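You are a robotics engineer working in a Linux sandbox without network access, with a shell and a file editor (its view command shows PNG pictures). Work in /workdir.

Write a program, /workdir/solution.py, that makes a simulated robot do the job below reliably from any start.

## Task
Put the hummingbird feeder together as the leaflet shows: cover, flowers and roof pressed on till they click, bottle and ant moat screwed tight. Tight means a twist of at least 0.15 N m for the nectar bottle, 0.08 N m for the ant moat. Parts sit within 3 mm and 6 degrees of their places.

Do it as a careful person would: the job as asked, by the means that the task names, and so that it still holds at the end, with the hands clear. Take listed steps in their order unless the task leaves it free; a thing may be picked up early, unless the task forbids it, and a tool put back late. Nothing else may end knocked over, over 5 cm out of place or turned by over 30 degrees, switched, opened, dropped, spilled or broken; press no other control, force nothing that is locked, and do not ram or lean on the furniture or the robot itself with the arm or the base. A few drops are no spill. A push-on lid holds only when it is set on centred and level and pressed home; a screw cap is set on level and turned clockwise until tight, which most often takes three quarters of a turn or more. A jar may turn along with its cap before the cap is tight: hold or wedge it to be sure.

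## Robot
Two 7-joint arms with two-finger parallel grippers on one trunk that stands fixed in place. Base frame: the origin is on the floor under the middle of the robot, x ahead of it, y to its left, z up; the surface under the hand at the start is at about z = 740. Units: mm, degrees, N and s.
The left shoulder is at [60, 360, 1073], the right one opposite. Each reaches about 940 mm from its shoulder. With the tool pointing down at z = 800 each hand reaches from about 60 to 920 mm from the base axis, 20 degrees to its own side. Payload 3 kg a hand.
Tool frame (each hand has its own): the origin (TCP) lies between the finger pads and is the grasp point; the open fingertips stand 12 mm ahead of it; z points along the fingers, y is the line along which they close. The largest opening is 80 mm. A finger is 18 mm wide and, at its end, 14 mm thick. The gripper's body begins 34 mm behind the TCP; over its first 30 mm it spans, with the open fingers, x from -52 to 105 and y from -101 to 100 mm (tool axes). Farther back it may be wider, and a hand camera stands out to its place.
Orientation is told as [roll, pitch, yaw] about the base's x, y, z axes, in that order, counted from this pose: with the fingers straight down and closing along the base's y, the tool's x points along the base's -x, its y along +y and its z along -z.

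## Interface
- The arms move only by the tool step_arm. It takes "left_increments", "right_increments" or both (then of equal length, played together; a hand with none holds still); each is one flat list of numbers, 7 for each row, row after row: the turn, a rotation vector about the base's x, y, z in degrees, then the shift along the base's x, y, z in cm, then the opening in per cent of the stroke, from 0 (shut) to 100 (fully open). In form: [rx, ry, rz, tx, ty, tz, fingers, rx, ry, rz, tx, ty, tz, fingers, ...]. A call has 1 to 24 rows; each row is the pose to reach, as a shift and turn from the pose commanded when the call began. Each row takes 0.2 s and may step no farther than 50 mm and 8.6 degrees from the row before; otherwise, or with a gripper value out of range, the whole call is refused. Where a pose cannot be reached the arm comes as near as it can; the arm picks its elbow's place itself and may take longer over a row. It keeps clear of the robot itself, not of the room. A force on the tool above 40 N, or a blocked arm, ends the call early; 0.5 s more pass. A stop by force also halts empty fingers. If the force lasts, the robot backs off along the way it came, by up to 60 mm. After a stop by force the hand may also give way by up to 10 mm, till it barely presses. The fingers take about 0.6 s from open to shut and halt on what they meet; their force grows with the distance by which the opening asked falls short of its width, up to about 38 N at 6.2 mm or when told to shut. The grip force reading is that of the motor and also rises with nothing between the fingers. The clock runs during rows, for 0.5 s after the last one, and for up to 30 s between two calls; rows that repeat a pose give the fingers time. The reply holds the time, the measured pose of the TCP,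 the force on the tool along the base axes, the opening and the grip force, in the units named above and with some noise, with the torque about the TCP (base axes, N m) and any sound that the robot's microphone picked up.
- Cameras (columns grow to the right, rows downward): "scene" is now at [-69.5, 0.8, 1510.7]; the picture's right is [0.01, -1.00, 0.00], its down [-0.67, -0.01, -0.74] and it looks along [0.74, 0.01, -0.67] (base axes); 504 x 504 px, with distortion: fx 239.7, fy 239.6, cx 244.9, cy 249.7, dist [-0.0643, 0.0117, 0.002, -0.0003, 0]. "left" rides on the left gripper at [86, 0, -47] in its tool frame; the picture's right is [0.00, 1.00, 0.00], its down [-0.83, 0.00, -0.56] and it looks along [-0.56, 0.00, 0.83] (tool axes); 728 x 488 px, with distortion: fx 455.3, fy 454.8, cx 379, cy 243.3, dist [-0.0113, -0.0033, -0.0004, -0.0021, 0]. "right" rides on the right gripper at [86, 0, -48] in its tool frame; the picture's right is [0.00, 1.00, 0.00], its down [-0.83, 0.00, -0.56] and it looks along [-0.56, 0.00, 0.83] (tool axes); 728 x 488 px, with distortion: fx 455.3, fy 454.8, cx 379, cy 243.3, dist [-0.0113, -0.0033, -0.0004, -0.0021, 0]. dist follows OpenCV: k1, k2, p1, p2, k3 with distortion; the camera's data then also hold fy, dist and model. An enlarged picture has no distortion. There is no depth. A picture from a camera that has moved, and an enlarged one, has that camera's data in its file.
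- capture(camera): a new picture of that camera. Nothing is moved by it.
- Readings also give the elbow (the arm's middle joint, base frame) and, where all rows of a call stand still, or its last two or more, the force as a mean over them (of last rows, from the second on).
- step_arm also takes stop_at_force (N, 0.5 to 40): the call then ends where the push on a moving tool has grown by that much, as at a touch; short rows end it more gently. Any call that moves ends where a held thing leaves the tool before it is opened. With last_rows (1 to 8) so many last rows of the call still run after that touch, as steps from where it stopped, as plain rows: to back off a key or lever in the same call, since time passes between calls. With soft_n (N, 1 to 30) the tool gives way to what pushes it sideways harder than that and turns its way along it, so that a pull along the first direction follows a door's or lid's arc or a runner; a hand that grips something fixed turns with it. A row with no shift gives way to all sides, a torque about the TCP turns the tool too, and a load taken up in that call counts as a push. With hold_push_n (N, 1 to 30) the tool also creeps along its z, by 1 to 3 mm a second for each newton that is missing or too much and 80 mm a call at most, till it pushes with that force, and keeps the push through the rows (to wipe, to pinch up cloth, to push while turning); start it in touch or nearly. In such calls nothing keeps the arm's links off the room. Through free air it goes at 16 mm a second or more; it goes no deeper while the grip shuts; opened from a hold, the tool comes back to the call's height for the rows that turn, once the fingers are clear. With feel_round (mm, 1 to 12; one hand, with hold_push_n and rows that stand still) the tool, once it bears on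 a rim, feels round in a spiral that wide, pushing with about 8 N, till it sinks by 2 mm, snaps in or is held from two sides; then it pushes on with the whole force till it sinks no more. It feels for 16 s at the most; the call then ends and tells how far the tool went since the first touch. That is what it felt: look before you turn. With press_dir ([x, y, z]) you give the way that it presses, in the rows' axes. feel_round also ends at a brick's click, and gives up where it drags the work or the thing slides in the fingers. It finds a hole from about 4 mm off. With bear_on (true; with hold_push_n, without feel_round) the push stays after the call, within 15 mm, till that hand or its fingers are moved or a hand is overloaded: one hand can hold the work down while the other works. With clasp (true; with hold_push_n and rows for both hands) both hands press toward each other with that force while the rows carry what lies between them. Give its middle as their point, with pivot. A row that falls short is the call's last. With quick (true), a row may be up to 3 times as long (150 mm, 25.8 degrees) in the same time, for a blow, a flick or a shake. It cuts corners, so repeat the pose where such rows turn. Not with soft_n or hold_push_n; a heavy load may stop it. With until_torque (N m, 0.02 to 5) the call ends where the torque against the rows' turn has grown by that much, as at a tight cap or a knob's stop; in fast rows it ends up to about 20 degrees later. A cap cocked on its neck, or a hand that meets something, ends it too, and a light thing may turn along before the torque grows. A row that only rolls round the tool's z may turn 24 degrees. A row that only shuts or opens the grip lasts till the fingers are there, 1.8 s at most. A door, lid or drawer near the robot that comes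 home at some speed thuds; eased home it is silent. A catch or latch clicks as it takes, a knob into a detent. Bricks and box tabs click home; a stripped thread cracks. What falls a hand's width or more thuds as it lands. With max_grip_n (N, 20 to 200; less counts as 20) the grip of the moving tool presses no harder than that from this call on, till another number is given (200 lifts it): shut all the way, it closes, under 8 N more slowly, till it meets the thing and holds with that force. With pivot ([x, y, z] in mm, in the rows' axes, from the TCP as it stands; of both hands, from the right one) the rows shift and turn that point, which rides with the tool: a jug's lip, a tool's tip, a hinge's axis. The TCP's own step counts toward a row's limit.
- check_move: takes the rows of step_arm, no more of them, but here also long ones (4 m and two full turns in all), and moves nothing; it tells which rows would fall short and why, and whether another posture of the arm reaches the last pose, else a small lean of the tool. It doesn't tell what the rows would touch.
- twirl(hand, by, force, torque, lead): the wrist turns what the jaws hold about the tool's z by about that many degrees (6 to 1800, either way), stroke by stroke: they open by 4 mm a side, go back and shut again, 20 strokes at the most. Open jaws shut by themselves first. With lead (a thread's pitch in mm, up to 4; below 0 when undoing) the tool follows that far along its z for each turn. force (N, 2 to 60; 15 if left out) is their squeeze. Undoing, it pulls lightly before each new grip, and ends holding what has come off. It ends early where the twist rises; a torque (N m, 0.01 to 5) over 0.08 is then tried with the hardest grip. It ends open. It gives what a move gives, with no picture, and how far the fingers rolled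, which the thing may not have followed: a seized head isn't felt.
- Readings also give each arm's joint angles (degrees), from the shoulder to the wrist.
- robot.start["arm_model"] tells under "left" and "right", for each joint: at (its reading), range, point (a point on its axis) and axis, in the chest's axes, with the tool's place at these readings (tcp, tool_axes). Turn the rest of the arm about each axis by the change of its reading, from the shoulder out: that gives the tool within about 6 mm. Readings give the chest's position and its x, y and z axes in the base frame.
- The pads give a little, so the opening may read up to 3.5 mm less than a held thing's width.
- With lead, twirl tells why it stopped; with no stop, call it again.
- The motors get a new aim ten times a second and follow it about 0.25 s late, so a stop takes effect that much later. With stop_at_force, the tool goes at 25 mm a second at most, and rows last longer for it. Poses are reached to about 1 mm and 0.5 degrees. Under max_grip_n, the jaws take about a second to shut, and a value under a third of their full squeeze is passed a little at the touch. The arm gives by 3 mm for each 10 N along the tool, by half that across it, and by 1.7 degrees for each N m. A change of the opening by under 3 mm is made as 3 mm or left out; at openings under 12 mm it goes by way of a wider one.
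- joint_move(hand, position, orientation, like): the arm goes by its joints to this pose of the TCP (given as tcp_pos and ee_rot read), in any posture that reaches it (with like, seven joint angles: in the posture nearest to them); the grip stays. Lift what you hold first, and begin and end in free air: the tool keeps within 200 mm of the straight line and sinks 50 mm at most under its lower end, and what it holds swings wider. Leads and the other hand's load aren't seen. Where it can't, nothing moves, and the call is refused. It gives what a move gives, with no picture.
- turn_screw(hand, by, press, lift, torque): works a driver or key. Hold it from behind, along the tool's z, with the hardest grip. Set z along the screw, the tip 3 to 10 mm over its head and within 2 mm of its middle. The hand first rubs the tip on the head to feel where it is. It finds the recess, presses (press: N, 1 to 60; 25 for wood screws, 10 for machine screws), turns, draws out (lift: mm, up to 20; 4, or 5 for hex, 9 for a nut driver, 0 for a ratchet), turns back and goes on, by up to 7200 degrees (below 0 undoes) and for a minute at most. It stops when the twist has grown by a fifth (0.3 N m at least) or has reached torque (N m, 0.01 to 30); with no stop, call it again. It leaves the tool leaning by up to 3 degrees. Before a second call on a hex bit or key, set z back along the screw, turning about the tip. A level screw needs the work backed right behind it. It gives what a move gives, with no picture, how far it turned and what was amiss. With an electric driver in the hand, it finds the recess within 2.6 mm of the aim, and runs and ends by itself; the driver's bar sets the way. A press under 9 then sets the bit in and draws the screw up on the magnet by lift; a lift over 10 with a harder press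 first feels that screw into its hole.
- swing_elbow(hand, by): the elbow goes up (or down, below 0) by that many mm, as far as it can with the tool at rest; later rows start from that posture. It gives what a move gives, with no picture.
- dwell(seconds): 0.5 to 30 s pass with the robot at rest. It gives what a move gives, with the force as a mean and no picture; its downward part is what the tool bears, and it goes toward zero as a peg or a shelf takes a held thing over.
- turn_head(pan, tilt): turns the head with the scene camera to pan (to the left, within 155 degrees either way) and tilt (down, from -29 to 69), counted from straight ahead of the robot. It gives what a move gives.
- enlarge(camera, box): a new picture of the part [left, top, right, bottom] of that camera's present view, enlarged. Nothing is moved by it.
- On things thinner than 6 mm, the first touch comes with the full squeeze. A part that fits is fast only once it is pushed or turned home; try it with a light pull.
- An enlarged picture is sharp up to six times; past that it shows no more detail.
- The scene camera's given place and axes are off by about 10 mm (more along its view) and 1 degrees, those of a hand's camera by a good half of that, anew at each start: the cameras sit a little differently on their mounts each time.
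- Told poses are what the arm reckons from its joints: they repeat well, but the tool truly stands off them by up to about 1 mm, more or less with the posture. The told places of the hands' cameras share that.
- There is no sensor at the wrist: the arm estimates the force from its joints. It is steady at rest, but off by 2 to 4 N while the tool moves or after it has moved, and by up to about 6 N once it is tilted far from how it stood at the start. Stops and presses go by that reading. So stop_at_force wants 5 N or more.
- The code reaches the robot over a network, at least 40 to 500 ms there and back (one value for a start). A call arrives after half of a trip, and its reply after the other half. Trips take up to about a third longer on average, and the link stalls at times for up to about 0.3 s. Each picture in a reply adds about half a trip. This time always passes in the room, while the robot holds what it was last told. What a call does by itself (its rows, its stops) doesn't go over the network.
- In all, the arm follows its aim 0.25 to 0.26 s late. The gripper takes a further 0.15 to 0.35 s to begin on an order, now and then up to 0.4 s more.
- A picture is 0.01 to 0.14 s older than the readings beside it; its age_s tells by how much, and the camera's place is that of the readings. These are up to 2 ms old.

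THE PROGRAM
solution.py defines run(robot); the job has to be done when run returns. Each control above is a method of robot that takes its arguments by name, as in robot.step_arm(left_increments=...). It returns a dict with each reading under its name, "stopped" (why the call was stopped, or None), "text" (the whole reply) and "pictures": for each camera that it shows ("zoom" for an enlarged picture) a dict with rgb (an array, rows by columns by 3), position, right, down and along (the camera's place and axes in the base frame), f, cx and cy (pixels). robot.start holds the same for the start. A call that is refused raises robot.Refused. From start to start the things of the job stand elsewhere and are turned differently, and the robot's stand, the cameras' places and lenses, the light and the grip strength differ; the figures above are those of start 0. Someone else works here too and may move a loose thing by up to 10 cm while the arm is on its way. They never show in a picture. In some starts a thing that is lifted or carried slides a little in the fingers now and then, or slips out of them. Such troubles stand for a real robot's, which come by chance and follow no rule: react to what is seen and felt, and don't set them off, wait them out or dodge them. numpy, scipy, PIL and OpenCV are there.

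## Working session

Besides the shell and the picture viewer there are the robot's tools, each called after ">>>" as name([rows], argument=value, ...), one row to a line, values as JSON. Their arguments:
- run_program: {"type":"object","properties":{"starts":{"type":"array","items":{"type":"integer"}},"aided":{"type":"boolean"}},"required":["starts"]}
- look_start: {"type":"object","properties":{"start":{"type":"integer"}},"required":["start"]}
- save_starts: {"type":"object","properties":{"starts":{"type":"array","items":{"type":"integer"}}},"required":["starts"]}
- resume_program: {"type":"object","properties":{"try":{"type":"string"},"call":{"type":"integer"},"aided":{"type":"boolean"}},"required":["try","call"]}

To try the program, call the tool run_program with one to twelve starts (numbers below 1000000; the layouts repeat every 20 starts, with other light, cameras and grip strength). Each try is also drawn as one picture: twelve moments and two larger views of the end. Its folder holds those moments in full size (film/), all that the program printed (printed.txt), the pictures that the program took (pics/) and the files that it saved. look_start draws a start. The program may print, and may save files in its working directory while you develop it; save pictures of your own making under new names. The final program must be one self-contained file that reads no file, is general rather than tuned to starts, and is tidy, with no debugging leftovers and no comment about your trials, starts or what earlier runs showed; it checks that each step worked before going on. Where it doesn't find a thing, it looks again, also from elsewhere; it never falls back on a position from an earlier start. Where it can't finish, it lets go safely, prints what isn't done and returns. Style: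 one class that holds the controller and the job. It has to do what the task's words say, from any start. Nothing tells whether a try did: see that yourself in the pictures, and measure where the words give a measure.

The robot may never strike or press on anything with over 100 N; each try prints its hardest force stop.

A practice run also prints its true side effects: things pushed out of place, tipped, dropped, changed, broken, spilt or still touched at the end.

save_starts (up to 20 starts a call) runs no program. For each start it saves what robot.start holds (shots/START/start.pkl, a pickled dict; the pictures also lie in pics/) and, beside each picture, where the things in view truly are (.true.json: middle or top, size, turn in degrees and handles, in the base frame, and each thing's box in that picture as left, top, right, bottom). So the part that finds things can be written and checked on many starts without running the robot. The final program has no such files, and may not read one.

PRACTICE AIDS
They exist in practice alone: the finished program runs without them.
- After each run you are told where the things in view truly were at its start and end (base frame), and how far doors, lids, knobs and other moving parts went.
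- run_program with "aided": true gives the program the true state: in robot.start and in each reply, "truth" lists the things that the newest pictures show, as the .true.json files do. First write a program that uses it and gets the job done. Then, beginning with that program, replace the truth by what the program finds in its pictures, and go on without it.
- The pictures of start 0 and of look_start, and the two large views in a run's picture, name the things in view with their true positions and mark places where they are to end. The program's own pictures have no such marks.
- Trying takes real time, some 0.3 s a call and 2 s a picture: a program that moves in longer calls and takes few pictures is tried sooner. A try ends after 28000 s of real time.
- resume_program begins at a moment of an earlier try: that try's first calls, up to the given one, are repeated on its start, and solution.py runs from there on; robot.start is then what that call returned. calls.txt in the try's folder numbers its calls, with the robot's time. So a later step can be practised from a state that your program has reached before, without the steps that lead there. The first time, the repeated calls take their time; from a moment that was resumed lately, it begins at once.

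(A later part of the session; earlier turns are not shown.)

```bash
            if length(basin.pose[:3, 3] - self.site) > 15:
                self.fetch("basin")
        if self.grip is not None:
            self.deliver(attempt)
            self.work.fitted = False
            self.leave()
        basin, self.work = self.loose("basin")[0], None
        for hand in SHOULDER:
            if hand not in self.mounts:
                self.use(hand)
                self.calibrate(basin)
        basin.fitted = True
        self.surveys = 0
        self.survey()

    def set_on(self, kind, attempt):
        """Bring the part to its place, unless it is there already."""
        if self.work is None:
            self.fetch(kind)
        if not self.work.fitted:
            self.sounds = ""
            self.deliver(attempt)

    def lay_in(self, kind, attempt):
        self.set_on(kind, attempt)
        self.leave()
        self.inspect()

    def press_on(self, kind, attempt):
        self.set_on(kind, attempt)
        self.click()
        self.leave()
        self.inspect()

    def plug_in(self, kind, attempt):
        self.set_on(kind, attempt)
        self.leave()
        self.inspect(gap=4)
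        top = carried(self.work.pose, self.work.shape.height * UP)
        tool = tool_pose(top + 12.5 * UP, easy_yaw(self.hand, top) + twist_of(self.hand, self.tool()))
        self.opening[self.hand] = 0.0
        self.move(rise(40) @ tool, rise(8) @ tool)
        self.feel(rise(-4) @ tool, 2)
        self.click()
        self.opening[self.hand] = 0.0
        self.leave()
        self.opening[self.hand] = 40.0
        self.inspect()
        self.ports.pop(0)
        if not self.ports:
            cover = self.fitted("cover")
            cover.kind, cover.shape = "crown", SHAPES["crown"]
            self.things = [thing for thing in self.things if thing.kind != "flower"]

    def screw_on(self, kind, attempt):
        """Turn the part clockwise, pressing down, until it takes the whole feeder round with it.

        The push sets the twist at which the basin slips on the table, about twice what is asked.
        """
        self.set_on(kind, attempt)
        work, part, firm = self.work, PARTS[kind], False
        if self.grip is not None and slant_of(self.tool()) < 8:
            self.push(10, -STROKE, self.seat(kind)[:3, 3])
        for _ in range(12):
            self.grip = None
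            self.jaws(part.openings[0])
            self.lift(50)
            place = carried(work.pose, (part.grip + part.depths[0]) * UP)
            yaw = easy_yaw(self.hand, place) + STROKE / 2
            self.travel(tool_pose(place + 60 * UP, yaw))
            view, before = self.look(), self.fitted("cover").pose
            if not self.locate_feeder("cover", view, 8.0, turned_too=True):
                self.find_feeder("cover", view)
                firm = False
                continue
            along = abs(wrapped(turn_between(before, self.fitted("cover").pose)[2], 72))
            if self.inspect(part.touch + 2, view) < 1.6 and firm and along > 15:
                return
            tool = tool_pose(carried(work.pose, (part.grip + part.depths[0]) * UP), yaw)
            self.move(rise(45) @ tool)
            if self.feel(tool, 5) > 2.5:
                raise RuntimeError(f"the fingers met something at the {kind}")
            self.jaws(0.0)
            firm = self.holds() and self.push(part.push, -STROKE) and self.holds()
        raise RuntimeError(f"the {kind} does not get tight")

    def recover(self):
        """After a mishap: draw back, keeping hold of a part that is still well in the fingers."""
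        work = self.work
        if work is not None and not (self.grip is not None and self.holds()):
            self.grip = None
            if not work.fitted:
                self.forget(work)
                self.last_seen[work.kind] = self.tool()[:3, 3] * [1, 1, 0] + TABLE * UP
                self.work = None
            self.jaws(max(self.readings[f"{self.hand}_grip_width"], PARTS[work.kind].openings[0]))
        elif work is not None:
            work.fitted = False
        if self.tool()[2, 3] < 1040:
            self.lift(40)

    def carry_out(self, step, *kind):
        """Do one step, recovering from mishaps; tells whether it got done."""
        for attempt in range(ATTEMPTS):
            try:
                if attempt:
                    self.recover()
                step(*kind, attempt)
                self.work = None
                return True
            except (RuntimeError, self.robot.Refused) as trouble:
                print(f"Trying again: {trouble}.")
        return False

    def run(self):
        steps = [("basin", self.stand_basin), ("perch ring", self.lay_in, "ring"),
                 ("cover", self.press_on, "cover"),
                 *[(f"flower {number}", self.plug_in, "flower") for number in range(1, 6)],
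                 ("washer", self.lay_in, "washer"), ("bottle", self.screw_on, "bottle"),
                 ("roof", self.press_on, "roof"), ("ant moat", self.screw_on, "moat")]
        self.hand = "right"
        self.travel(PARKED["right"])
        self.hand = "left"
        while steps and self.carry_out(*steps[0][1:]):
            steps.pop(0)
        self.travel(PARKED[self.hand])
        print("Not done: " + ", ".join(step[0] for step in steps) if steps else "The feeder is assembled.")


def run(robot):
    FeederAssembly(robot).run()
E
sed -i 's/^from types import SimpleNamespace/from itertools import product\nfrom types import SimpleNamespace/; s/^from scipy.spatial.transform/from scipy.spatial import cKDTree\nfrom scipy.spatial.transform/' src/a_geom.py
cat > dev/debug.py <<'E'


# ---- development logging
import time as _time, pickle as _pickle, traceback as _tb, functools as _ft, os as _os
np.set_printoptions(suppress=True, linewidth=220, precision=1)
_LOG = open('log.txt', 'w'); _S = SimpleNamespace(job=None, n=0, calls=0, view=None, depth=0, truth=[], t0=_time.process_time())
_os.makedirs('v', exist_ok=True)
_NAME = {'basin': 'feeder basin', 'ring': 'perch ring', 'washer': 'neck washer', 'cover': 'feeder cover', 'crown': 'feeder cover', 'flower': 'feeder flower', 'bottle': 'nectar bottle', 'roof': 'copper roof', 'moat': 'ant moat'}
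_H = {'basin': 34, 'ring': 11, 'washer': 5, 'cover': 36, 'crown': 36, 'flower': 24, 'bottle': 128, 'roof': 46, 'moat': 62}
def _log(*a):
    print('%6.1f c%d' % (_S.job.readings['time'], _S.calls), ' ' * _S.depth, *a, file=_LOG, flush=True)
def _desc(t):
    s = '%s %s T%.1f y%.0f m%.2f' % (t.kind, t.pose[:3, 3], tilt_of(t.pose), bearing(t.pose[:3, 0]), t.merit)
    c = [o for o in _S.truth if o['name'] == _NAME.get(t.kind)]
    if c:
        p = carried(t.pose, UP * _H[t.kind] / 2); o = min(c, key=lambda o: length(p - o['centre']))
        s += ' ERR %s trueT%d y%d' % (p - o['centre'], o['tilt'], o['yaw'])
    return s
def _flush():
    if _S.view is None: return
    v, rgb, n = _S.view; _S.view = None
    im = rgb.copy(); im[v.free == 0] //= 2
    for t in _S.job.things:
        px = project(v, middle(t))[0]
        if not (-300 < px[0] < 1000 and -300 < px[1] < 800): continue
        for x, y in project(v, contour(t, v, _S.job.around_of(t) if t.kind in PARTS else [])[0])[0]:
            if 0 < x < 728 and 0 < y < 488: cv2.circle(im, (int(x * 8), int(y * 8)), 5, (0, 255, 0) if t is not _S.job.work else (0, 255, 255), -1, cv2.LINE_AA, 3)
    cv2.putText(im, str(n), (5, 22), 0, .8, (255, 255, 255), 2)
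    cv2.imwrite('v/%03d.jpg' % n, im[..., ::-1], [1, 88])
def _state(j):
    cp = lambda t: dict(kind=t.kind, pose=t.pose.copy(), fitted=t.fitted, merit=t.merit, work=t is j.work)
    return dict(things=[cp(t) for t in j.things], **{k: _pickle.loads(_pickle.dumps(v)) for k, v in vars(j).items() if k not in ('robot', 'readings', 'things', 'work')})
_call = FeederAssembly.call
def _call2(self, control, **kw):
    _flush()
    r = _call(self, control, **kw); _S.calls += 1; h = self.hand
    t = r.get('truth')
    if t and control == 'enlarge': _S.truth = t['things'] if isinstance(t, dict) else t
    _S.reply = r
    if control == 'step_arm':
        o = {k: v for k, v in kw.items() if 'incr' not in k}
        extra = [l[:260] for l in r['text'].split('\n') if not l.startswith(('left_', 'right_', 'time', 'chest', 'head', 'left joints', 'right joints', 'stops so', 'truth'))]
        if o or extra or len(kw[h + '_increments']) == 7:
            _log('ARM', h, o, r[h + '_tcp_pos'], r[h + '_ee_rot'], 'F', r[h + '_wrist_force'], 'M', r[h + '_moment'], 'w', r[h + '_grip_width'], [e.replace('the force on the tool changed by as much as was asked; the commanded pose now lies on the row\'s line, as far along as the tool got', 'touch') for e in extra])
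        j = r[h + '_joint angles']
        if abs(j[6]) > 155 or abs(j[4]) > 150 or j[5] < 5 or j[5] > 205: _log('JOINTS', j)
    return r
FeederAssembly.call = _call2
_look = FeederAssembly.look
def _look2(self):
    v = _look(self); _S.n += 1; pic = _S.reply['pictures']['zoom']
    _S.view = v, pic['rgb'], _S.n
    _pickle.dump(dict(pic={**pic, 'rgb': cv2.imencode('.png', pic['rgb'])[1]}, tool=self.tool(), width=self.readings[self.hand + '_grip_width'], truth=_S.truth, state=_state(self)), open('v/%03d.pkl' % _S.n, 'wb'))
    _log('LOOK', _S.n, self.hand, self.tool()[:3, 3], 'tw%.0f sl%.0f' % (twist_of(self.hand, self.tool()), slant_of(self.tool())), 'j7', self.readings[self.hand + '_joint angles'][6], 'cpu%.0f' % (_time.process_time() - _S.t0))
    return v
FeederAssembly.look = _look2
def _wrap(name, after=None, before=None):
    f = getattr(FeederAssembly, name)
    def g(self, *a, **k):
        if before: before(self, *a)
        _S.depth += 1
        try: r = f(self, *a, **k)
        except Exception as e:
            if not getattr(e, 'logged', 0): _log('RAISE', name, repr(e)); e.logged = 1
            if not isinstance(e, RuntimeError): _tb.print_exc(file=_LOG)
            raise
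        finally: _S.depth -= 1
        if after: after(self, r, *a)
        return r
    setattr(FeederAssembly, name, g)
def _step(s, step, *a):
    _log('=====', step.__name__, *a); _pickle.dump(_state(s), open('v/state_c%d.pkl' % _S.calls, 'wb'))
_wrap('carry_out', before=_step)
_wrap('observe', lambda s, r, t, *a: _log('observe', r, _desc(t)))
_wrap('discover', lambda s, r, *a: [_log('known', _desc(t)) for t in s.things if not t.fitted])
_wrap('calibrate', lambda s, r, t: _log('mount', s.mounts[s.hand][:3, 3], _desc(t)))
_wrap('locate_feeder', lambda s, r, k, *a: _log('feeder', r, _desc(s.fitted(k)), 'merit %.2f' % _S.last.merit))
_wrap('locate_held', lambda s, r, *a: _log('held', _desc(s.work), 'change', (_S.g @ inverse(s.grip))[:3, 3], turn_between(np.eye(4), _S.g @ inverse(s.grip))), lambda s, *a: setattr(_S, 'g', s.grip) or setattr(_S, 'g', s.grip))
_wrap('plan_pick', lambda s, r, *a: _log('plan', r.hand, _desc(r.thing), 'cost%.1f open%.0f slant%.0f pitch%.0f gz%.1f tw%.0f' % (r.cost, r.opening, slant_of(r.tool), slant_of(r.grip), r.grip[2, 3], twist_of(r.hand, r.tool))))
_wrap('inspect', lambda s, r, *a: _log('inspect z%.1f' % r, _desc(_S.last)))
_wrap('choose_site', lambda s, r, *a: _log('site', r))
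_wrap('forget', lambda s, r, t: _log('FORGET', _desc(t)))
_wrap('deliver', lambda s, r, *a: _log('delivered', _desc(s.work), 'over seat', (s.work.pose - s.seat(s.work.kind))[:3, 3]))
for _n in ('fetch', 'recover', 'search', 'click', 'move'): _wrap(_n)
_recognise = recognise
def recognise(*a, **k):
    _S.last = _recognise(*a, **k); return _S.last
def run(robot):
    j = _S.job = FeederAssembly(robot)
    try: RESUME
    except NameError: j.run()
    else:
        st = RESUME
        for k, v in st.items():
            if k != 'things': setattr(j, k, v)
        for d in st['things']:
            t = body(d['kind'], d['pose']); t.fitted = d['fitted']; j.things.append(t)
        resume(j)
    finally: _flush()
E
cat > dev/build.sh <<'E'
#!/bin/bash
cd /workdir; cat src/[a-e]_*.py > solution.py
[ "$1" = final ] || cat dev/debug.py >> solution.py
python3 -c "
import ast;ast.parse(open('/workdir/solution.py').read())"; wc -l solution.py
E
chmod +x dev/build.sh; dev/build.sh; python3 -m pyflakes solution.py 2>&1 | head
```

```text
1401 solution.py
python3.13: No module named pyflakes
```

```bash
cd /workdir && ls && wc -l src/*.py dev/*.py
```

```text
dev
pics
runs
shots
solution.py
src
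start0
tab.py
    84 src/a_geom.py
   121 src/b_shapes.py
   327 src/c_vision.py
   144 src/d_plan.py
   626 src/e_job.py
    24 dev/ba.py
    19 dev/ba2.py
    86 dev/base.py
    20 dev/calib.py
    24 dev/col.py
    92 dev/collect.py
    11 dev/data.py
    99 dev/debug.py
    28 dev/dims.py
    10 dev/e1.py
    17 dev/e10.py
    29 dev/e11.py
    29 dev/e12.py
    15 dev/e13.py
    27 dev/e2.py
    37 dev/e3.py
    35 dev/e4.py
    26 dev/e5.py
    36 dev/e6.py
    18 dev/e7.py
    12 dev/e8.py
     6 dev/e9.py
   125 dev/meas.py
    11 dev/mont.py
    34 dev/off.py
    26 dev/prof.py
    21 dev/t1.py
    15 dev/t2.py
    23 dev/top.py
    33 dev/wide.py
  2290 total
```

```bash
cd /workdir && cat src/a_geom.py src/b_shapes.py
```

```text
"""Put the hummingbird feeder together with two arms and their hand cameras.

Lengths are in mm and angles in degrees. A pose is a 4 x 4 matrix in the base
frame; a part's own frame has its origin under its foot and z along its axis.
"""
from itertools import product
from types import SimpleNamespace

import cv2
import numpy as np
from scipy.spatial import cKDTree
from scipy.spatial.transform import Rotation

# ------------------------------------------------------------------ geometry

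UP = np.array([0.0, 0.0, 1.0])
POINT_DOWN = np.diag([-1.0, 1.0, -1.0, 1.0])
TABLE = 740.0
SHOULDER = {"left": np.array([60.0, 360.0, 1073.0]), "right": np.array([60.0, -360.0, 1073.0])}
MIDDLE_TWIST = {"left": -45.0, "right": 45.0}


def pose(place=(0, 0, 0), turn=(0, 0, 0)):
    """The pose with this origin and this rotation vector."""
    result = np.eye(4)
    result[:3, :3] = Rotation.from_rotvec(turn, degrees=True).as_matrix()
    result[:3, 3] = place
    return result


def spin(angle):
    return pose(turn=(0, 0, angle))


def rise(height):
    return pose((0, 0, height))


def tool_pose(place, yaw=0.0, lean=(0, 0, 0)):
    return pose(place, lean) @ spin(yaw) @ POINT_DOWN


def inverse(frame):
    return np.linalg.inv(frame)


def carried(frame, points):
    return np.asarray(points, float) @ frame[:3, :3].T + frame[:3, 3]


def length(vectors):
    return np.linalg.norm(vectors, axis=-1)


def unit(vectors):
    return vectors / np.maximum(length(vectors), 1e-9)[..., None]


def wrapped(angle, period=360.0):
    return (angle + period / 2) % period - period / 2


def bearing(vector):
    return np.degrees(np.arctan2(vector[1], vector[0]))


def lean_of(axis):
    """The shortest turn that takes the vertical to this axis."""
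    return unit(np.cross(UP, axis)) * np.degrees(np.arccos(np.clip(axis[2], -1, 1)))


def tilt_of(frame):
    return np.degrees(np.arccos(np.clip(frame[2, 2], -1, 1)))


def turn_between(first, second):
    return Rotation.from_matrix(second[:3, :3] @ first[:3, :3].T).as_rotvec(degrees=True)


def around(radius, count, height=0.0):
    angles = np.linspace(0, 2 * np.pi, count, endpoint=False)
    return np.c_[radius * np.cos(angles), radius * np.sin(angles), np.full(count, height)]


# -------------------------------------------------------------------- shapes

GRAIN = 4  # cells per mm in the cross-section of a turned solid


def turned(outline, colour, centre=(0, 0, 0)):
    """A solid of revolution from its (radius, height) outline, given anticlockwise."""
    outline = np.array(outline, float)
    section = np.zeros(np.ceil((outline.max(0)[::-1] + 3) * GRAIN).astype(int), np.uint8)
    corners = outline + [0, 1] - [2, 0] * (outline[:, :1] == 0)
    cv2.fillPoly(section, [np.round(corners * GRAIN * 16).astype(np.int32)], 1, shift=4)
    section = cv2.erode(section, np.ones((3, 3), np.uint8)) > 0
    heart = UP * (outline[:, 1].min() + outline[:, 1].max()) / 2
    return SimpleNamespace(outline=outline, colour=colour, centre=np.array(centre, float),
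                           section=section, heart=heart + centre,
                           radius=length(outline - heart[1:]).max())


def tube(inner, outer, bottom, top):
    return [(inner, bottom), (outer, bottom), (outer, top), (inner, top)]


def within(solid, points):
    local = points - solid.centre
    rows, columns = solid.section.shape
    row = np.clip((local[..., 2] + 1) * GRAIN + 0.5, 0, rows - 1).astype(int)
    column = np.minimum(np.hypot(local[..., 0], local[..., 1]) * GRAIN + 0.5, columns - 1)
    return solid.section[row, column.astype(int)]


def panel(low, high, colour=None):
    """A rectangle between two opposite corners, with one side along y; bare edges if no colour."""
    corners = [low, (low[0], high[1], low[2]), high, (high[0], low[1], high[2])]
    return SimpleNamespace(corners=np.array(corners, float), colour=colour)


def spaced(start, end, spacing):
    count = max(1, round(length(end - start) / spacing))
    return start + np.outer((np.arange(count) + 0.5) / count, end - start)


def shape(solids, spacing, panels=(), lines=(), period=None, extras=()):
    """A thing made of turned solids, panels and straight edges, sampled for matching."""
    edges, tangents, skin, colours = [], [], [], []
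    lines = list(lines)
    for solid in solids:
        merged = [other for other in solids if other is not solid and other.colour == solid.colour]
        for (r0, z0), (r1, z1) in zip(solid.outline, np.roll(solid.outline, -1, 0)):
            if r0 > 0:
                ring = around(r0, max(10, int(2 * np.pi * r0 / spacing)), z0)
                for other in merged:
                    for step in (-0.6, 0.6):
                        ring = ring[~within(other, ring + solid.centre + step * UP)]
                edges.append(ring + solid.centre)
                tangents.append(unit(np.cross(UP, ring)))
            bands = round(np.hypot(r1 - r0, z1 - z0) / (2 * spacing) + 0.2) if r0 + r1 else 0
            for share in (np.arange(bands) + 0.5) / max(bands, 1):
                radius, height = r0 + share * (r1 - r0), z0 + share * (z1 - z0)
                ring = around(radius, max(3, int(np.pi * radius / spacing)), height)
                skin.append(ring + solid.centre)
                colours += [solid.colour] * len(ring)
    for flat in panels:
        lines += zip(flat.corners, np.roll(flat.corners, -1, 0))
        first, second, _, last = flat.corners
        for point in spaced(first, last, 2 * spacing) if flat.colour else ():
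            skin.append(spaced(point, point + second - first, 2 * spacing))
            colours += [flat.colour] * len(skin[-1])
    for start, end in lines:
        edges.append(spaced(start, end, spacing))
        tangents.append(np.tile(unit(end - start), (len(edges[-1]), 1)))
    bulk = np.vstack([*edges, *skin, *extras])
    edges = np.vstack(edges)
    centre = UP * edges[:, 2].max() / 2
    return SimpleNamespace(solids=solids, spacing=spacing, period=period, edges=edges,
                           tangents=np.vstack(tangents), skin=np.vstack(skin), bulk=bulk,
                           colours=np.array(colours), centre=centre, height=bulk[:, 2].max(),
                           radius=length(edges - centre).max(), girth=length(edges[:, :2]).max())


PORTS = around(39.5, 5)
PLATE = turned([(0, 0), (52.5, 0), (52.5, 5.8), (57.5, 5.8), (57.5, 11), (53.7, 14.1), (19.4, 14.1),
                (19.4, 36), (15.8, 36), (14.5, 34.7), (14.5, 15), (0, 15)], "red")
BOSS = [(4.8, 14.1), (9, 14.1), (9, 17), (6, 17), (4.8, 15.8)]
HEAD = tube(0, 14.2, 11.6, 19.1), "yellow"
EYE = [(0, 19.1), (5.9, 19.1), (5.1, 22.4), (1.4, 24), (0, 24)], "white"
SPOKES = [carried(spin(72 * k), [(64, side, 7), (79.5, side, 7)])
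          for k in range(5) for side in (-3.5, 3.5)]
SOCKETS = [(-82, 112, 0), (-76, 56, 0), (-82, 0, 0), (-76, -56, 0), (-82, -112, 0)]
TRAY = [panel((-125, -150, 10.5), (125, 150, 10.5)), panel((-121, -146, 11), (121, 146, 11))]
FLOOR = panel((-119, -144, 4), (119, 144, 4), "grey")
SHAPES = {
    "basin": shape([turned([(0, 0), (64, 0), (64, 10.3), (55.6, 10.3), (55.3, 33.7),
                            (53.4, 33.7), (53.4, 4), (0, 4)], "red")], 4),
    "ring": shape([turned([(80.5, 0), (87.7, 0), (87.7, 11), (82.1, 11), (80.5, 9.4)], "black"),
                   turned([(56.9, 0), (62.8, 0), (62.8, 8), (58, 8), (56.9, 6.9)], "black")],
                  5, lines=SPOKES, period=72),
    "cover": shape([PLATE] + [turned(BOSS, "red", port) for port in PORTS], 3, period=72),
    "crown": shape([PLATE] + [turned(outline, colour, port + 8 * UP) for port in PORTS
                              for outline, colour in (HEAD, EYE)], 3, period=72),
    "flower": shape([turned(tube(0, 4.1, 0, 11.6), "yellow"), turned(*EYE)]
                    + [turned(tube(0, 7.35, 11.6, 19.1), "yellow", petal)
                       for petal in around(7.5, 5)], 1.3, period=72),
    "washer": shape([turned(tube(7.2, 13.56, 0, 5.2), "white")], 1.5),
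    "bottle": shape([turned([(0, 0), (13, 0), (13, 22), (27.6, 40.6), (27.6, 126), (25.9, 128),
                             (0, 128)], "teal")], 3),
    "roof": shape([turned([(0, 0), (31.85, 0), (31.85, 12.2), (12.85, 20.2), (12.85, 33.7),
                           (3, 33.7), (3, 46), (0, 46)], "copper")], 2.5),
    "moat": shape([turned([(0, 0), (12, 0), (12, 16), (24.85, 16), (24.85, 40), (21.85, 40),
                           (21.85, 19.5), (4, 19.5), (4, 44), (0, 44)], "red")], 2.5,
                  extras=[around(10, 12, 53), around(5, 8, 62)]),
    "flower tray": shape([turned(tube(5.3, 10.5, 4, 18.6), "brown", socket) for socket in SOCKETS]
                         + [turned(tube(14, 20, 4, 22), "brown", (60, -35, 0)),
                            turned(tube(13, 19, 4, 19), "brown", (0, -105, 0))],
                         4, [*TRAY, FLOOR], period=360),
    "perch tray": shape([], 4, [*TRAY, FLOOR, panel((-95, -110, 12), (-45, -90, 12), "brown"),
                                panel((-94, 11, 12), (94, 19, 12), "brown"),
                                panel((-94, 71, 12), (94, 79, 12), "brown")], period=360),
    "leaflet": shape([], 8, [panel((0, -211, 0), (132, 211, 266), "grey")], period=360),
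}
```

```bash
cd /workdir && cat src/c_vision.py
```

```text
# -------------------------------------------------------------------- vision


def body(kind, frame):
    return SimpleNamespace(kind=kind, shape=SHAPES[kind], pose=frame, merit=0.0, fitted=False)


def middle(thing):
    return carried(thing.pose, thing.shape.centre)


def ramp(values, low, high):
    return np.clip((values - low) / (high - low), 0, 1)


def colour_maps(rgb):
    """For each colour of the kit, how well each pixel agrees with it (0 to 1)."""
    smooth = cv2.GaussianBlur(rgb.astype(np.float32) / 255, (0, 0), 1.0)
    hue, saturation, value = cv2.split(cv2.cvtColor(smooth, cv2.COLOR_RGB2HSV))

    pallor = smooth.min(2)
    contrast = pallor / (cv2.blur(pallor, (81, 81)) + 0.01)

    def near(wanted, width, slope):
        return ramp(abs(wrapped(hue - wanted)), width + slope, width)

    return {
        "red": near(358, 12, 5) * ramp(saturation, 0.35, 0.5),
        "yellow": near(46, 12, 5) * ramp(saturation, 0.4, 0.55),
        "teal": near(167, 35, 20) * ramp(saturation, 0.08, 0.18),
        "copper": near(20, 7, 6) * ramp(saturation, 0.42, 0.56),
        "brown": near(30, 15, 10) * ramp(saturation, 0.12, 0.25),
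        "white": ramp(saturation, 0.5, 0.3) * ramp(contrast, 1.0, 1.2),
        "grey": ramp(saturation, 0.25, 0.15) * ramp(value, 0.15, 0.28),
        "black": ramp(saturation, 0.4, 0.25) * ramp(value, 0.52, 0.4),
    }


def make_view(picture, mount, tool=None, opening=0.0):
    """A picture made ready for matching; mount corrects the camera's told pose."""
    told = np.eye(4)
    told[:3] = np.column_stack([picture[key] for key in ("right", "down", "along", "position")])
    image = cv2.GaussianBlur(np.sqrt(picture["rgb"].astype(np.float32) / 255), (0, 0), 0.9)
    dx, dy = (cv2.Sobel(image, -1, *order, scale=1 / 8) for order in ((1, 0), (0, 1)))
    direction = np.dstack([(dx * dx - dy * dy).sum(2), 2 * (dx * dy).sum(2)])
    strength = length(direction)[..., None]
    view = SimpleNamespace(
        told=told, camera=told @ mount, tool=tool, image=image, focal=picture["f"],
        centre=np.array([picture["cx"], picture["cy"]]), colours=colour_maps(picture["rgb"]),
        directions=direction / (strength + 0.015 ** 2), free=np.zeros(image.shape[:2], np.uint8))
    view.free[4:-4, 4:-4] = 1
    for side in (-1, 1) if tool is not None else ():
        for outline in ([(0, 13), (16, 13), (17, -8), (0, -8)],
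                        [(2, -8), (17, -8), (30, -26), (30, -40), (2, -40)]):
            corners = [(x, side * (opening / 2 + y - 0.5), z) for y, z in outline for x in (-11, 11)]
            hull = cv2.convexHull(project(view, carried(tool, corners))[0].astype(np.int32))
            cv2.fillConvexPoly(view.free, hull, 0)
    return view


def project(view, points):
    """The pixels of these points, and how many pixels a mm covers there."""
    local = (points - view.camera[:3, 3]) @ view.camera[:3, :3]
    scale = view.focal / np.maximum(local[..., 2], 1.0)
    return local[..., :2] * scale[..., None] + view.centre, scale


def on_level(view, pixels, height):
    """Where the rays through these pixels meet the level plane at this height."""
    rays = np.c_[(pixels - view.centre) / view.focal, np.ones(len(pixels))] @ view.camera[:3, :3].T
    eye = view.camera[:3, 3]
    return eye + rays * ((height - eye[2]) / np.minimum(rays[:, 2], -1e-3))[:, None]


def sample(image, pixels, mode=cv2.INTER_LINEAR):
    count = pixels.size // 2
    grid = np.zeros((count // 256 + 1, 256, 2), np.float32)
    grid.reshape(-1, 2)[:count] = np.clip(pixels.reshape(-1, 2), -9999, 9999)
    values = cv2.remap(image, grid, None, mode, borderMode=cv2.BORDER_CONSTANT)
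    return values.reshape(-1, *image.shape[2:])[:count].reshape(pixels.shape[:-1] + image.shape[2:])


def hidden(points, eye, things):
    """Which points are screened from the eye by these things."""
    screened = np.zeros(len(points), bool)
    for thing in things:
        back = inverse(thing.pose)
        starts = carried(back, points)
        rays = unit(carried(back, eye) - starts)
        for solid in thing.shape.solids:
            offsets = solid.heart - starts
            nearest = (offsets * rays).sum(1)
            half = np.sqrt(np.maximum(solid.radius ** 2 - length(offsets) ** 2 + nearest ** 2, 0))
            meets = np.flatnonzero((half > 0) & (nearest + half > 0.6) & ~screened)
            if len(meets):
                steps = np.linspace(np.maximum(nearest - half, 0.6)[meets], (nearest + half)[meets],
                                    int(np.clip(2 * solid.radius, 20, 120)), axis=1)
                path = starts[meets, None] + rays[meets, None] * steps[..., None]
                screened[meets] = within(solid, path).any(1)
    return screened


def contour(thing, view, others=()):
    """The thing's edges and flanks that the camera can see: points and tangents."""
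    eye = view.camera[:3, 3]
    points, tangents = [thing.shape.edges], [thing.shape.tangents]
    for solid in thing.shape.solids:
        x, y, z = carried(inverse(thing.pose), eye) - solid.centre
        for (r0, z0), (r1, z1) in zip(solid.outline, np.roll(solid.outline, -1, 0)):
            count = int(np.hypot(r1 - r0, z1 - z0) / thing.shape.spacing)
            if z1 <= z0 or count < 2:
                continue
            cosine = (r0 + (r1 - r0) / (z1 - z0) * (z - z0)) / max(np.hypot(x, y), 1e-6)
            for side in (-1, 1) if abs(cosine) < 1 else ():
                angle = np.arctan2(y, x) + side * np.arccos(cosine)
                ends = [(r * np.cos(angle), r * np.sin(angle), h) for r, h in ((r0, z0), (r1, z1))]
                points.append(np.linspace(*ends, count + 2)[1:-1] + solid.centre)
                tangents.append(np.tile(unit(np.subtract(*ends)), (count, 1)))
    points = carried(thing.pose, np.vstack(points))
    seen = ~hidden(points, eye, [thing, *others])
    return points[seen], np.vstack(tangents)[seen] @ thing.pose[:3, :3].T


def skin(thing, view, others=()):
    """Points of the thing's surface that the camera can see, and their colours."""
    points = carried(thing.pose, thing.shape.skin)
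    seen = ~hidden(points, view.camera[:3, 3], [thing, *others])
    return points[seen], thing.shape.colours[seen]


def normals_of(view, points, tangents):
    along = unit(project(view, points + 0.1 * tangents)[0] - project(view, points)[0])
    return np.stack([along[..., 1], -along[..., 0]], -1)


def match_edges(view, points, tangents, reach):
    """For each contour point, the offset across it to the picture's edge, and a weight."""
    pixels, scale = project(view, points)
    normals = normals_of(view, points, tangents)
    window = np.maximum(reach * scale, 2.0)
    steps = np.linspace(-1.2, 1.2, 37)
    across = pixels[:, None] + normals[:, None] * np.outer(window, steps)[..., None]
    beside = normals[:, None, ::-1] * [-1.2, 1.2]
    profile = sum(sample(view.image, across + k * beside) for k in (-1, 0, 1)) / 3
    slope = length(profile[:, 2:] - profile[:, :-2]) / (window * (steps[2] - steps[0]))[:, None]
    peaks = (slope[:, 1:-1] >= slope[:, 2:]) & (slope[:, 1:-1] > slope[:, :-2])
    best = (peaks * slope[:, 1:-1] * np.exp(-steps[2:-2] ** 2)).argmax(1)
    rows = np.arange(len(points))
    before, peak, after = (slope[rows, best + k] for k in range(3))
    shift = np.clip(0.5 * (before - after) / (before - 2 * peak + after - 1e-9), -1, 1)
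    offsets = (steps[best + 2] + shift * (steps[1] - steps[0])) * window
    found = pixels + normals * offsets[:, None]
    doubled = np.c_[normals[:, 0] ** 2 - normals[:, 1] ** 2, 2 * normals.prod(1)]
    aligned = (unit(sample(view.directions, found)) * doubled).sum(1)
    free = sample(view.free, pixels, cv2.INTER_NEAREST) * sample(view.free, found, cv2.INTER_NEAREST)
    weights = peaks[rows, best] * ramp(peak, 0.003, 0.025) * ramp(aligned, 0.3, 0.8) * free
    return SimpleNamespace(points=points, pixels=pixels, scale=scale, normals=normals,
                           offsets=offsets, weights=weights, free=free > 0)


def fit(thing, views, slack, others=(), axes=None, reach=2.5, shifts=None):
    """Lay the thing's contour on the edges in the views.

    slack is how far it may be from its present pose: three shifts and three turns, along the
    given axes. Given the shifts at which each view shows the thing, the camera's pose on its
    hand is adjusted to explain them, and that correction is returned.
    """
    axes = np.eye(3) if axes is None else axes[:3, :3]
    mount_slack = np.array([4, 4, 7, 0.7, 0.7, 0.7]) * (1e-4 if shifts is None else 1)
    spread = np.r_[slack, mount_slack, [0.3] * 3 * len(views)]
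    start, centre, cameras = thing.pose, middle(thing), [view.camera for view in views]
    state = np.zeros(len(spread))
    state[12:] = 0 if shifts is None else np.ravel(shifts)
    for window in reach * np.array([1, 0.7, 0.5, 0.35, 0.25, 0.2, 0.2]):
        matrix, vector = np.diag(spread ** -2.0), -state / spread ** 2
        for k, view in enumerate(views):
            points, tangents = contour(thing, view, others)
            if len(points) < 8:
                continue
            own = slice(12 + 3 * k, 15 + 3 * k)
            found = match_edges(view, points + state[own], tangents, window)
            turn, eye = view.camera[:3, :3], view.camera[:3, 3]
            depthwise = -((found.pixels - view.centre) * found.normals).sum(1) / view.focal
            pull = np.c_[found.normals, depthwise] @ turn.T
            rows = np.zeros((len(points), len(state)))
            rows[:, :3], rows[:, own], rows[:, 6:9] = pull @ axes, pull, -pull @ turn
            rows[:, 3:6] = np.radians(np.cross(points - middle(thing), pull)) @ axes
            rows[:, 9:12] = -np.radians(np.cross(points - eye, pull)) @ turn
            rows *= found.scale[:, None]
            tolerance = np.maximum(0.4 * window * found.scale, 0.6)
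            weights = found.weights / (1 + (found.offsets / tolerance) ** 2)
            weights *= min(1, 60 / max(found.weights.sum(), 1)) / 0.5 ** 2
            matrix += rows.T @ (rows * weights[:, None])
            vector += rows.T @ (weights * found.offsets)
        state += np.linalg.solve(matrix, vector)
        thing.pose = pose(centre + axes @ state[:3], axes @ state[3:6]) @ pose(-centre) @ start
        for view, camera in zip(views, cameras):
            view.camera = camera @ pose(state[6:9], state[9:12])
    return pose(state[6:9], state[9:12])


def merit(thing, view, others=()):
    """How well the view bears the thing out by its edges and colours, from 0 to 1."""
    points, tangents = contour(thing, view, others)
    spots, colours = skin(thing, view, others)
    if len(points) < 8 or len(spots) < 4:
        return 0.0
    found = match_edges(view, points, tangents, 0.6)
    pixels = project(view, spots)[0]
    free = sample(view.free, pixels, cv2.INTER_NEAREST) > 0
    if found.free.sum() < max(8, 0.15 * len(points)) or free.sum() < 4:
        return 0.0
    close = ramp(abs(found.offsets) / np.maximum(0.5 * found.scale, 1.2), 1.5, 0.7)
    matching = sum((sample(view.colours[name], pixels) * (colours == name))[free].sum()
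                   for name in set(colours))
    return (np.sqrt(found.weights) * close).sum() / found.free.sum() * np.sqrt(matching / free.sum())


def exposure(thing, view, others=()):
    """The share of the thing's contour that is in the picture and not behind others."""
    points = contour(thing, view)[0]
    free = sample(view.free, project(view, points)[0], cv2.INTER_NEAREST) > 0
    return np.sum(~hidden(points[free], view.camera[:3, 3], others)) / max(len(points), 1)


def resting(kind, tilt, heading, level):
    """The pose of a part that rests on this level, tipped by tilt, its middle over the origin."""
    frame = spin(heading) @ pose(turn=(0, -tilt, 0))
    frame[:2, 3] = -carried(frame, SHAPES[kind].centre)[:2]
    frame[2, 3] = level - carried(frame, SHAPES[kind].edges)[:, 2].min()
    return frame


def rests(kind, level, tilts):
    """The ways in which a part can rest on a level with these tilts."""
    part = SHAPES[kind]
    headings = {True: np.arange(0, part.period or 1, np.clip(400 / part.radius, 4, 18)),
                False: np.arange(0, 360, min(15, 600 / part.radius))}
    return [resting(kind, tilt, heading, level) for tilt in tilts
            for heading in headings[tilt % 180 == 0]]


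def disc(radius, step):
    line = step * np.arange(-(radius // step), radius // step + 1)
    grid = np.stack(np.meshgrid(line, line, [0.0]), -1).reshape(-1, 3)
    return grid[length(grid) <= radius]


def thinned(count, most):
    return np.unique(np.linspace(0, count - 1, min(count, most)).astype(int))


def scan(kind, view, frames, shifts, step, others=()):
    """Try each frame at each shift; gives scores by frame and shift."""
    anchor = shifts.mean(0)
    blur = max(0.4 * step * project(view, frames[0][:3, 3] + anchor)[1], 0.6)
    field = cv2.GaussianBlur(view.directions * view.free[..., None], (0, 0), blur)
    field *= 1 / max(np.percentile(length(field[::3, ::3]), 99), 0.1)
    scores = np.zeros((len(frames), len(shifts)))
    for score, frame in zip(scores, frames):
        thing = body(kind, pose(anchor) @ frame)
        points, tangents = contour(thing, view, others)
        spots, colours = skin(thing, view, others)
        if len(points) < 8 or len(spots) < 4:
            continue
        tint, seen = 0.0, 4.0
        for k in thinned(len(spots), 36):
            pixels = project(view, spots[k] - anchor + shifts)[0][None]
            free = sample(view.free, pixels, cv2.INTER_NEAREST)[0]
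            tint, seen = tint + free * sample(view.colours[colours[k]], pixels)[0], seen + free
        tint /= seen
        likely = np.argsort(-tint)[:max(150, 9000 // len(frames))]
        likely = likely[tint[likely] >= 0.4 * tint.max()]
        chosen = thinned(len(points), 180)
        moved = points[chosen, None] - anchor + shifts[likely]
        normals = normals_of(view, moved, tangents[chosen, None])
        pixels = project(view, moved)[0]
        doubled = np.stack([normals[..., 0] ** 2 - normals[..., 1] ** 2, 2 * normals.prod(-1)], -1)
        seen = sample(view.free, pixels, cv2.INTER_NEAREST).sum(0) + 0.15 * len(chosen)
        score[likely] = (sample(field, pixels) * doubled).sum((0, 2)) / seen * (0.3 + tint[likely])
    return scores


def recognise(kind, view, frames, shifts, step, slack, others=(), axes=None, tries=4):
    """The best fit to the view that grows out of the most promising frames and shifts."""
    scores = scan(kind, view, frames, shifts, step, others)
    best = None
    for k in np.argsort(-scores.max(1))[:tries]:
        thing = body(kind, pose(shifts[scores[k].argmax()]) @ frames[k])
        fit(thing, [view], slack, others, axes, reach=1.2 * step)
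        thing.merit = merit(thing, view, others)
        if best is None or thing.merit > best.merit:
            best = thing
    return best


def peaks(scores, places, apart, count):
    """The best places that lie this far apart."""
    scores, found = scores.copy(), []
    while len(found) < count and scores.max() > 0:
        found.append(places[scores.argmax()])
        scores[length(places - found[-1]) < apart] = 0
    return found


def candidates(kind, view, level, tilts, count, others):
    """The likeliest poses of this kind of thing anywhere in the view."""
    model = SHAPES[kind]
    step = np.clip(model.radius / 12, 3, 9)
    grid = np.stack(np.meshgrid(np.arange(200, 1050, step), np.arange(-650, 900, step), [0.0]), -1)
    grid = grid[sample(view.free, project(view, grid + level * UP)[0], cv2.INTER_NEAREST) > 0]
    if not len(grid):
        return []
    scores = scan(kind, view, rests(kind, level, (0,)), grid, step).max(0)
    return [recognise(kind, view, rests(kind, level, tilts), place + disc(3 * step, step / 2),
                      step / 2, resting_slack(kind), others, tries=3)
            for place in peaks(scores, grid, min(model.radius, 60), count)]


def resting_slack(kind):
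    return [9, 9, 0.1, 0.01, 0.01, 5] if kind in FURNISHINGS else [6, 6, 4, 3, 3, 10]


def uprighted(frame):
    return pose(frame[:3, 3], -lean_of(frame[:3, 2])) @ pose(-frame[:3, 3]) @ frame
```

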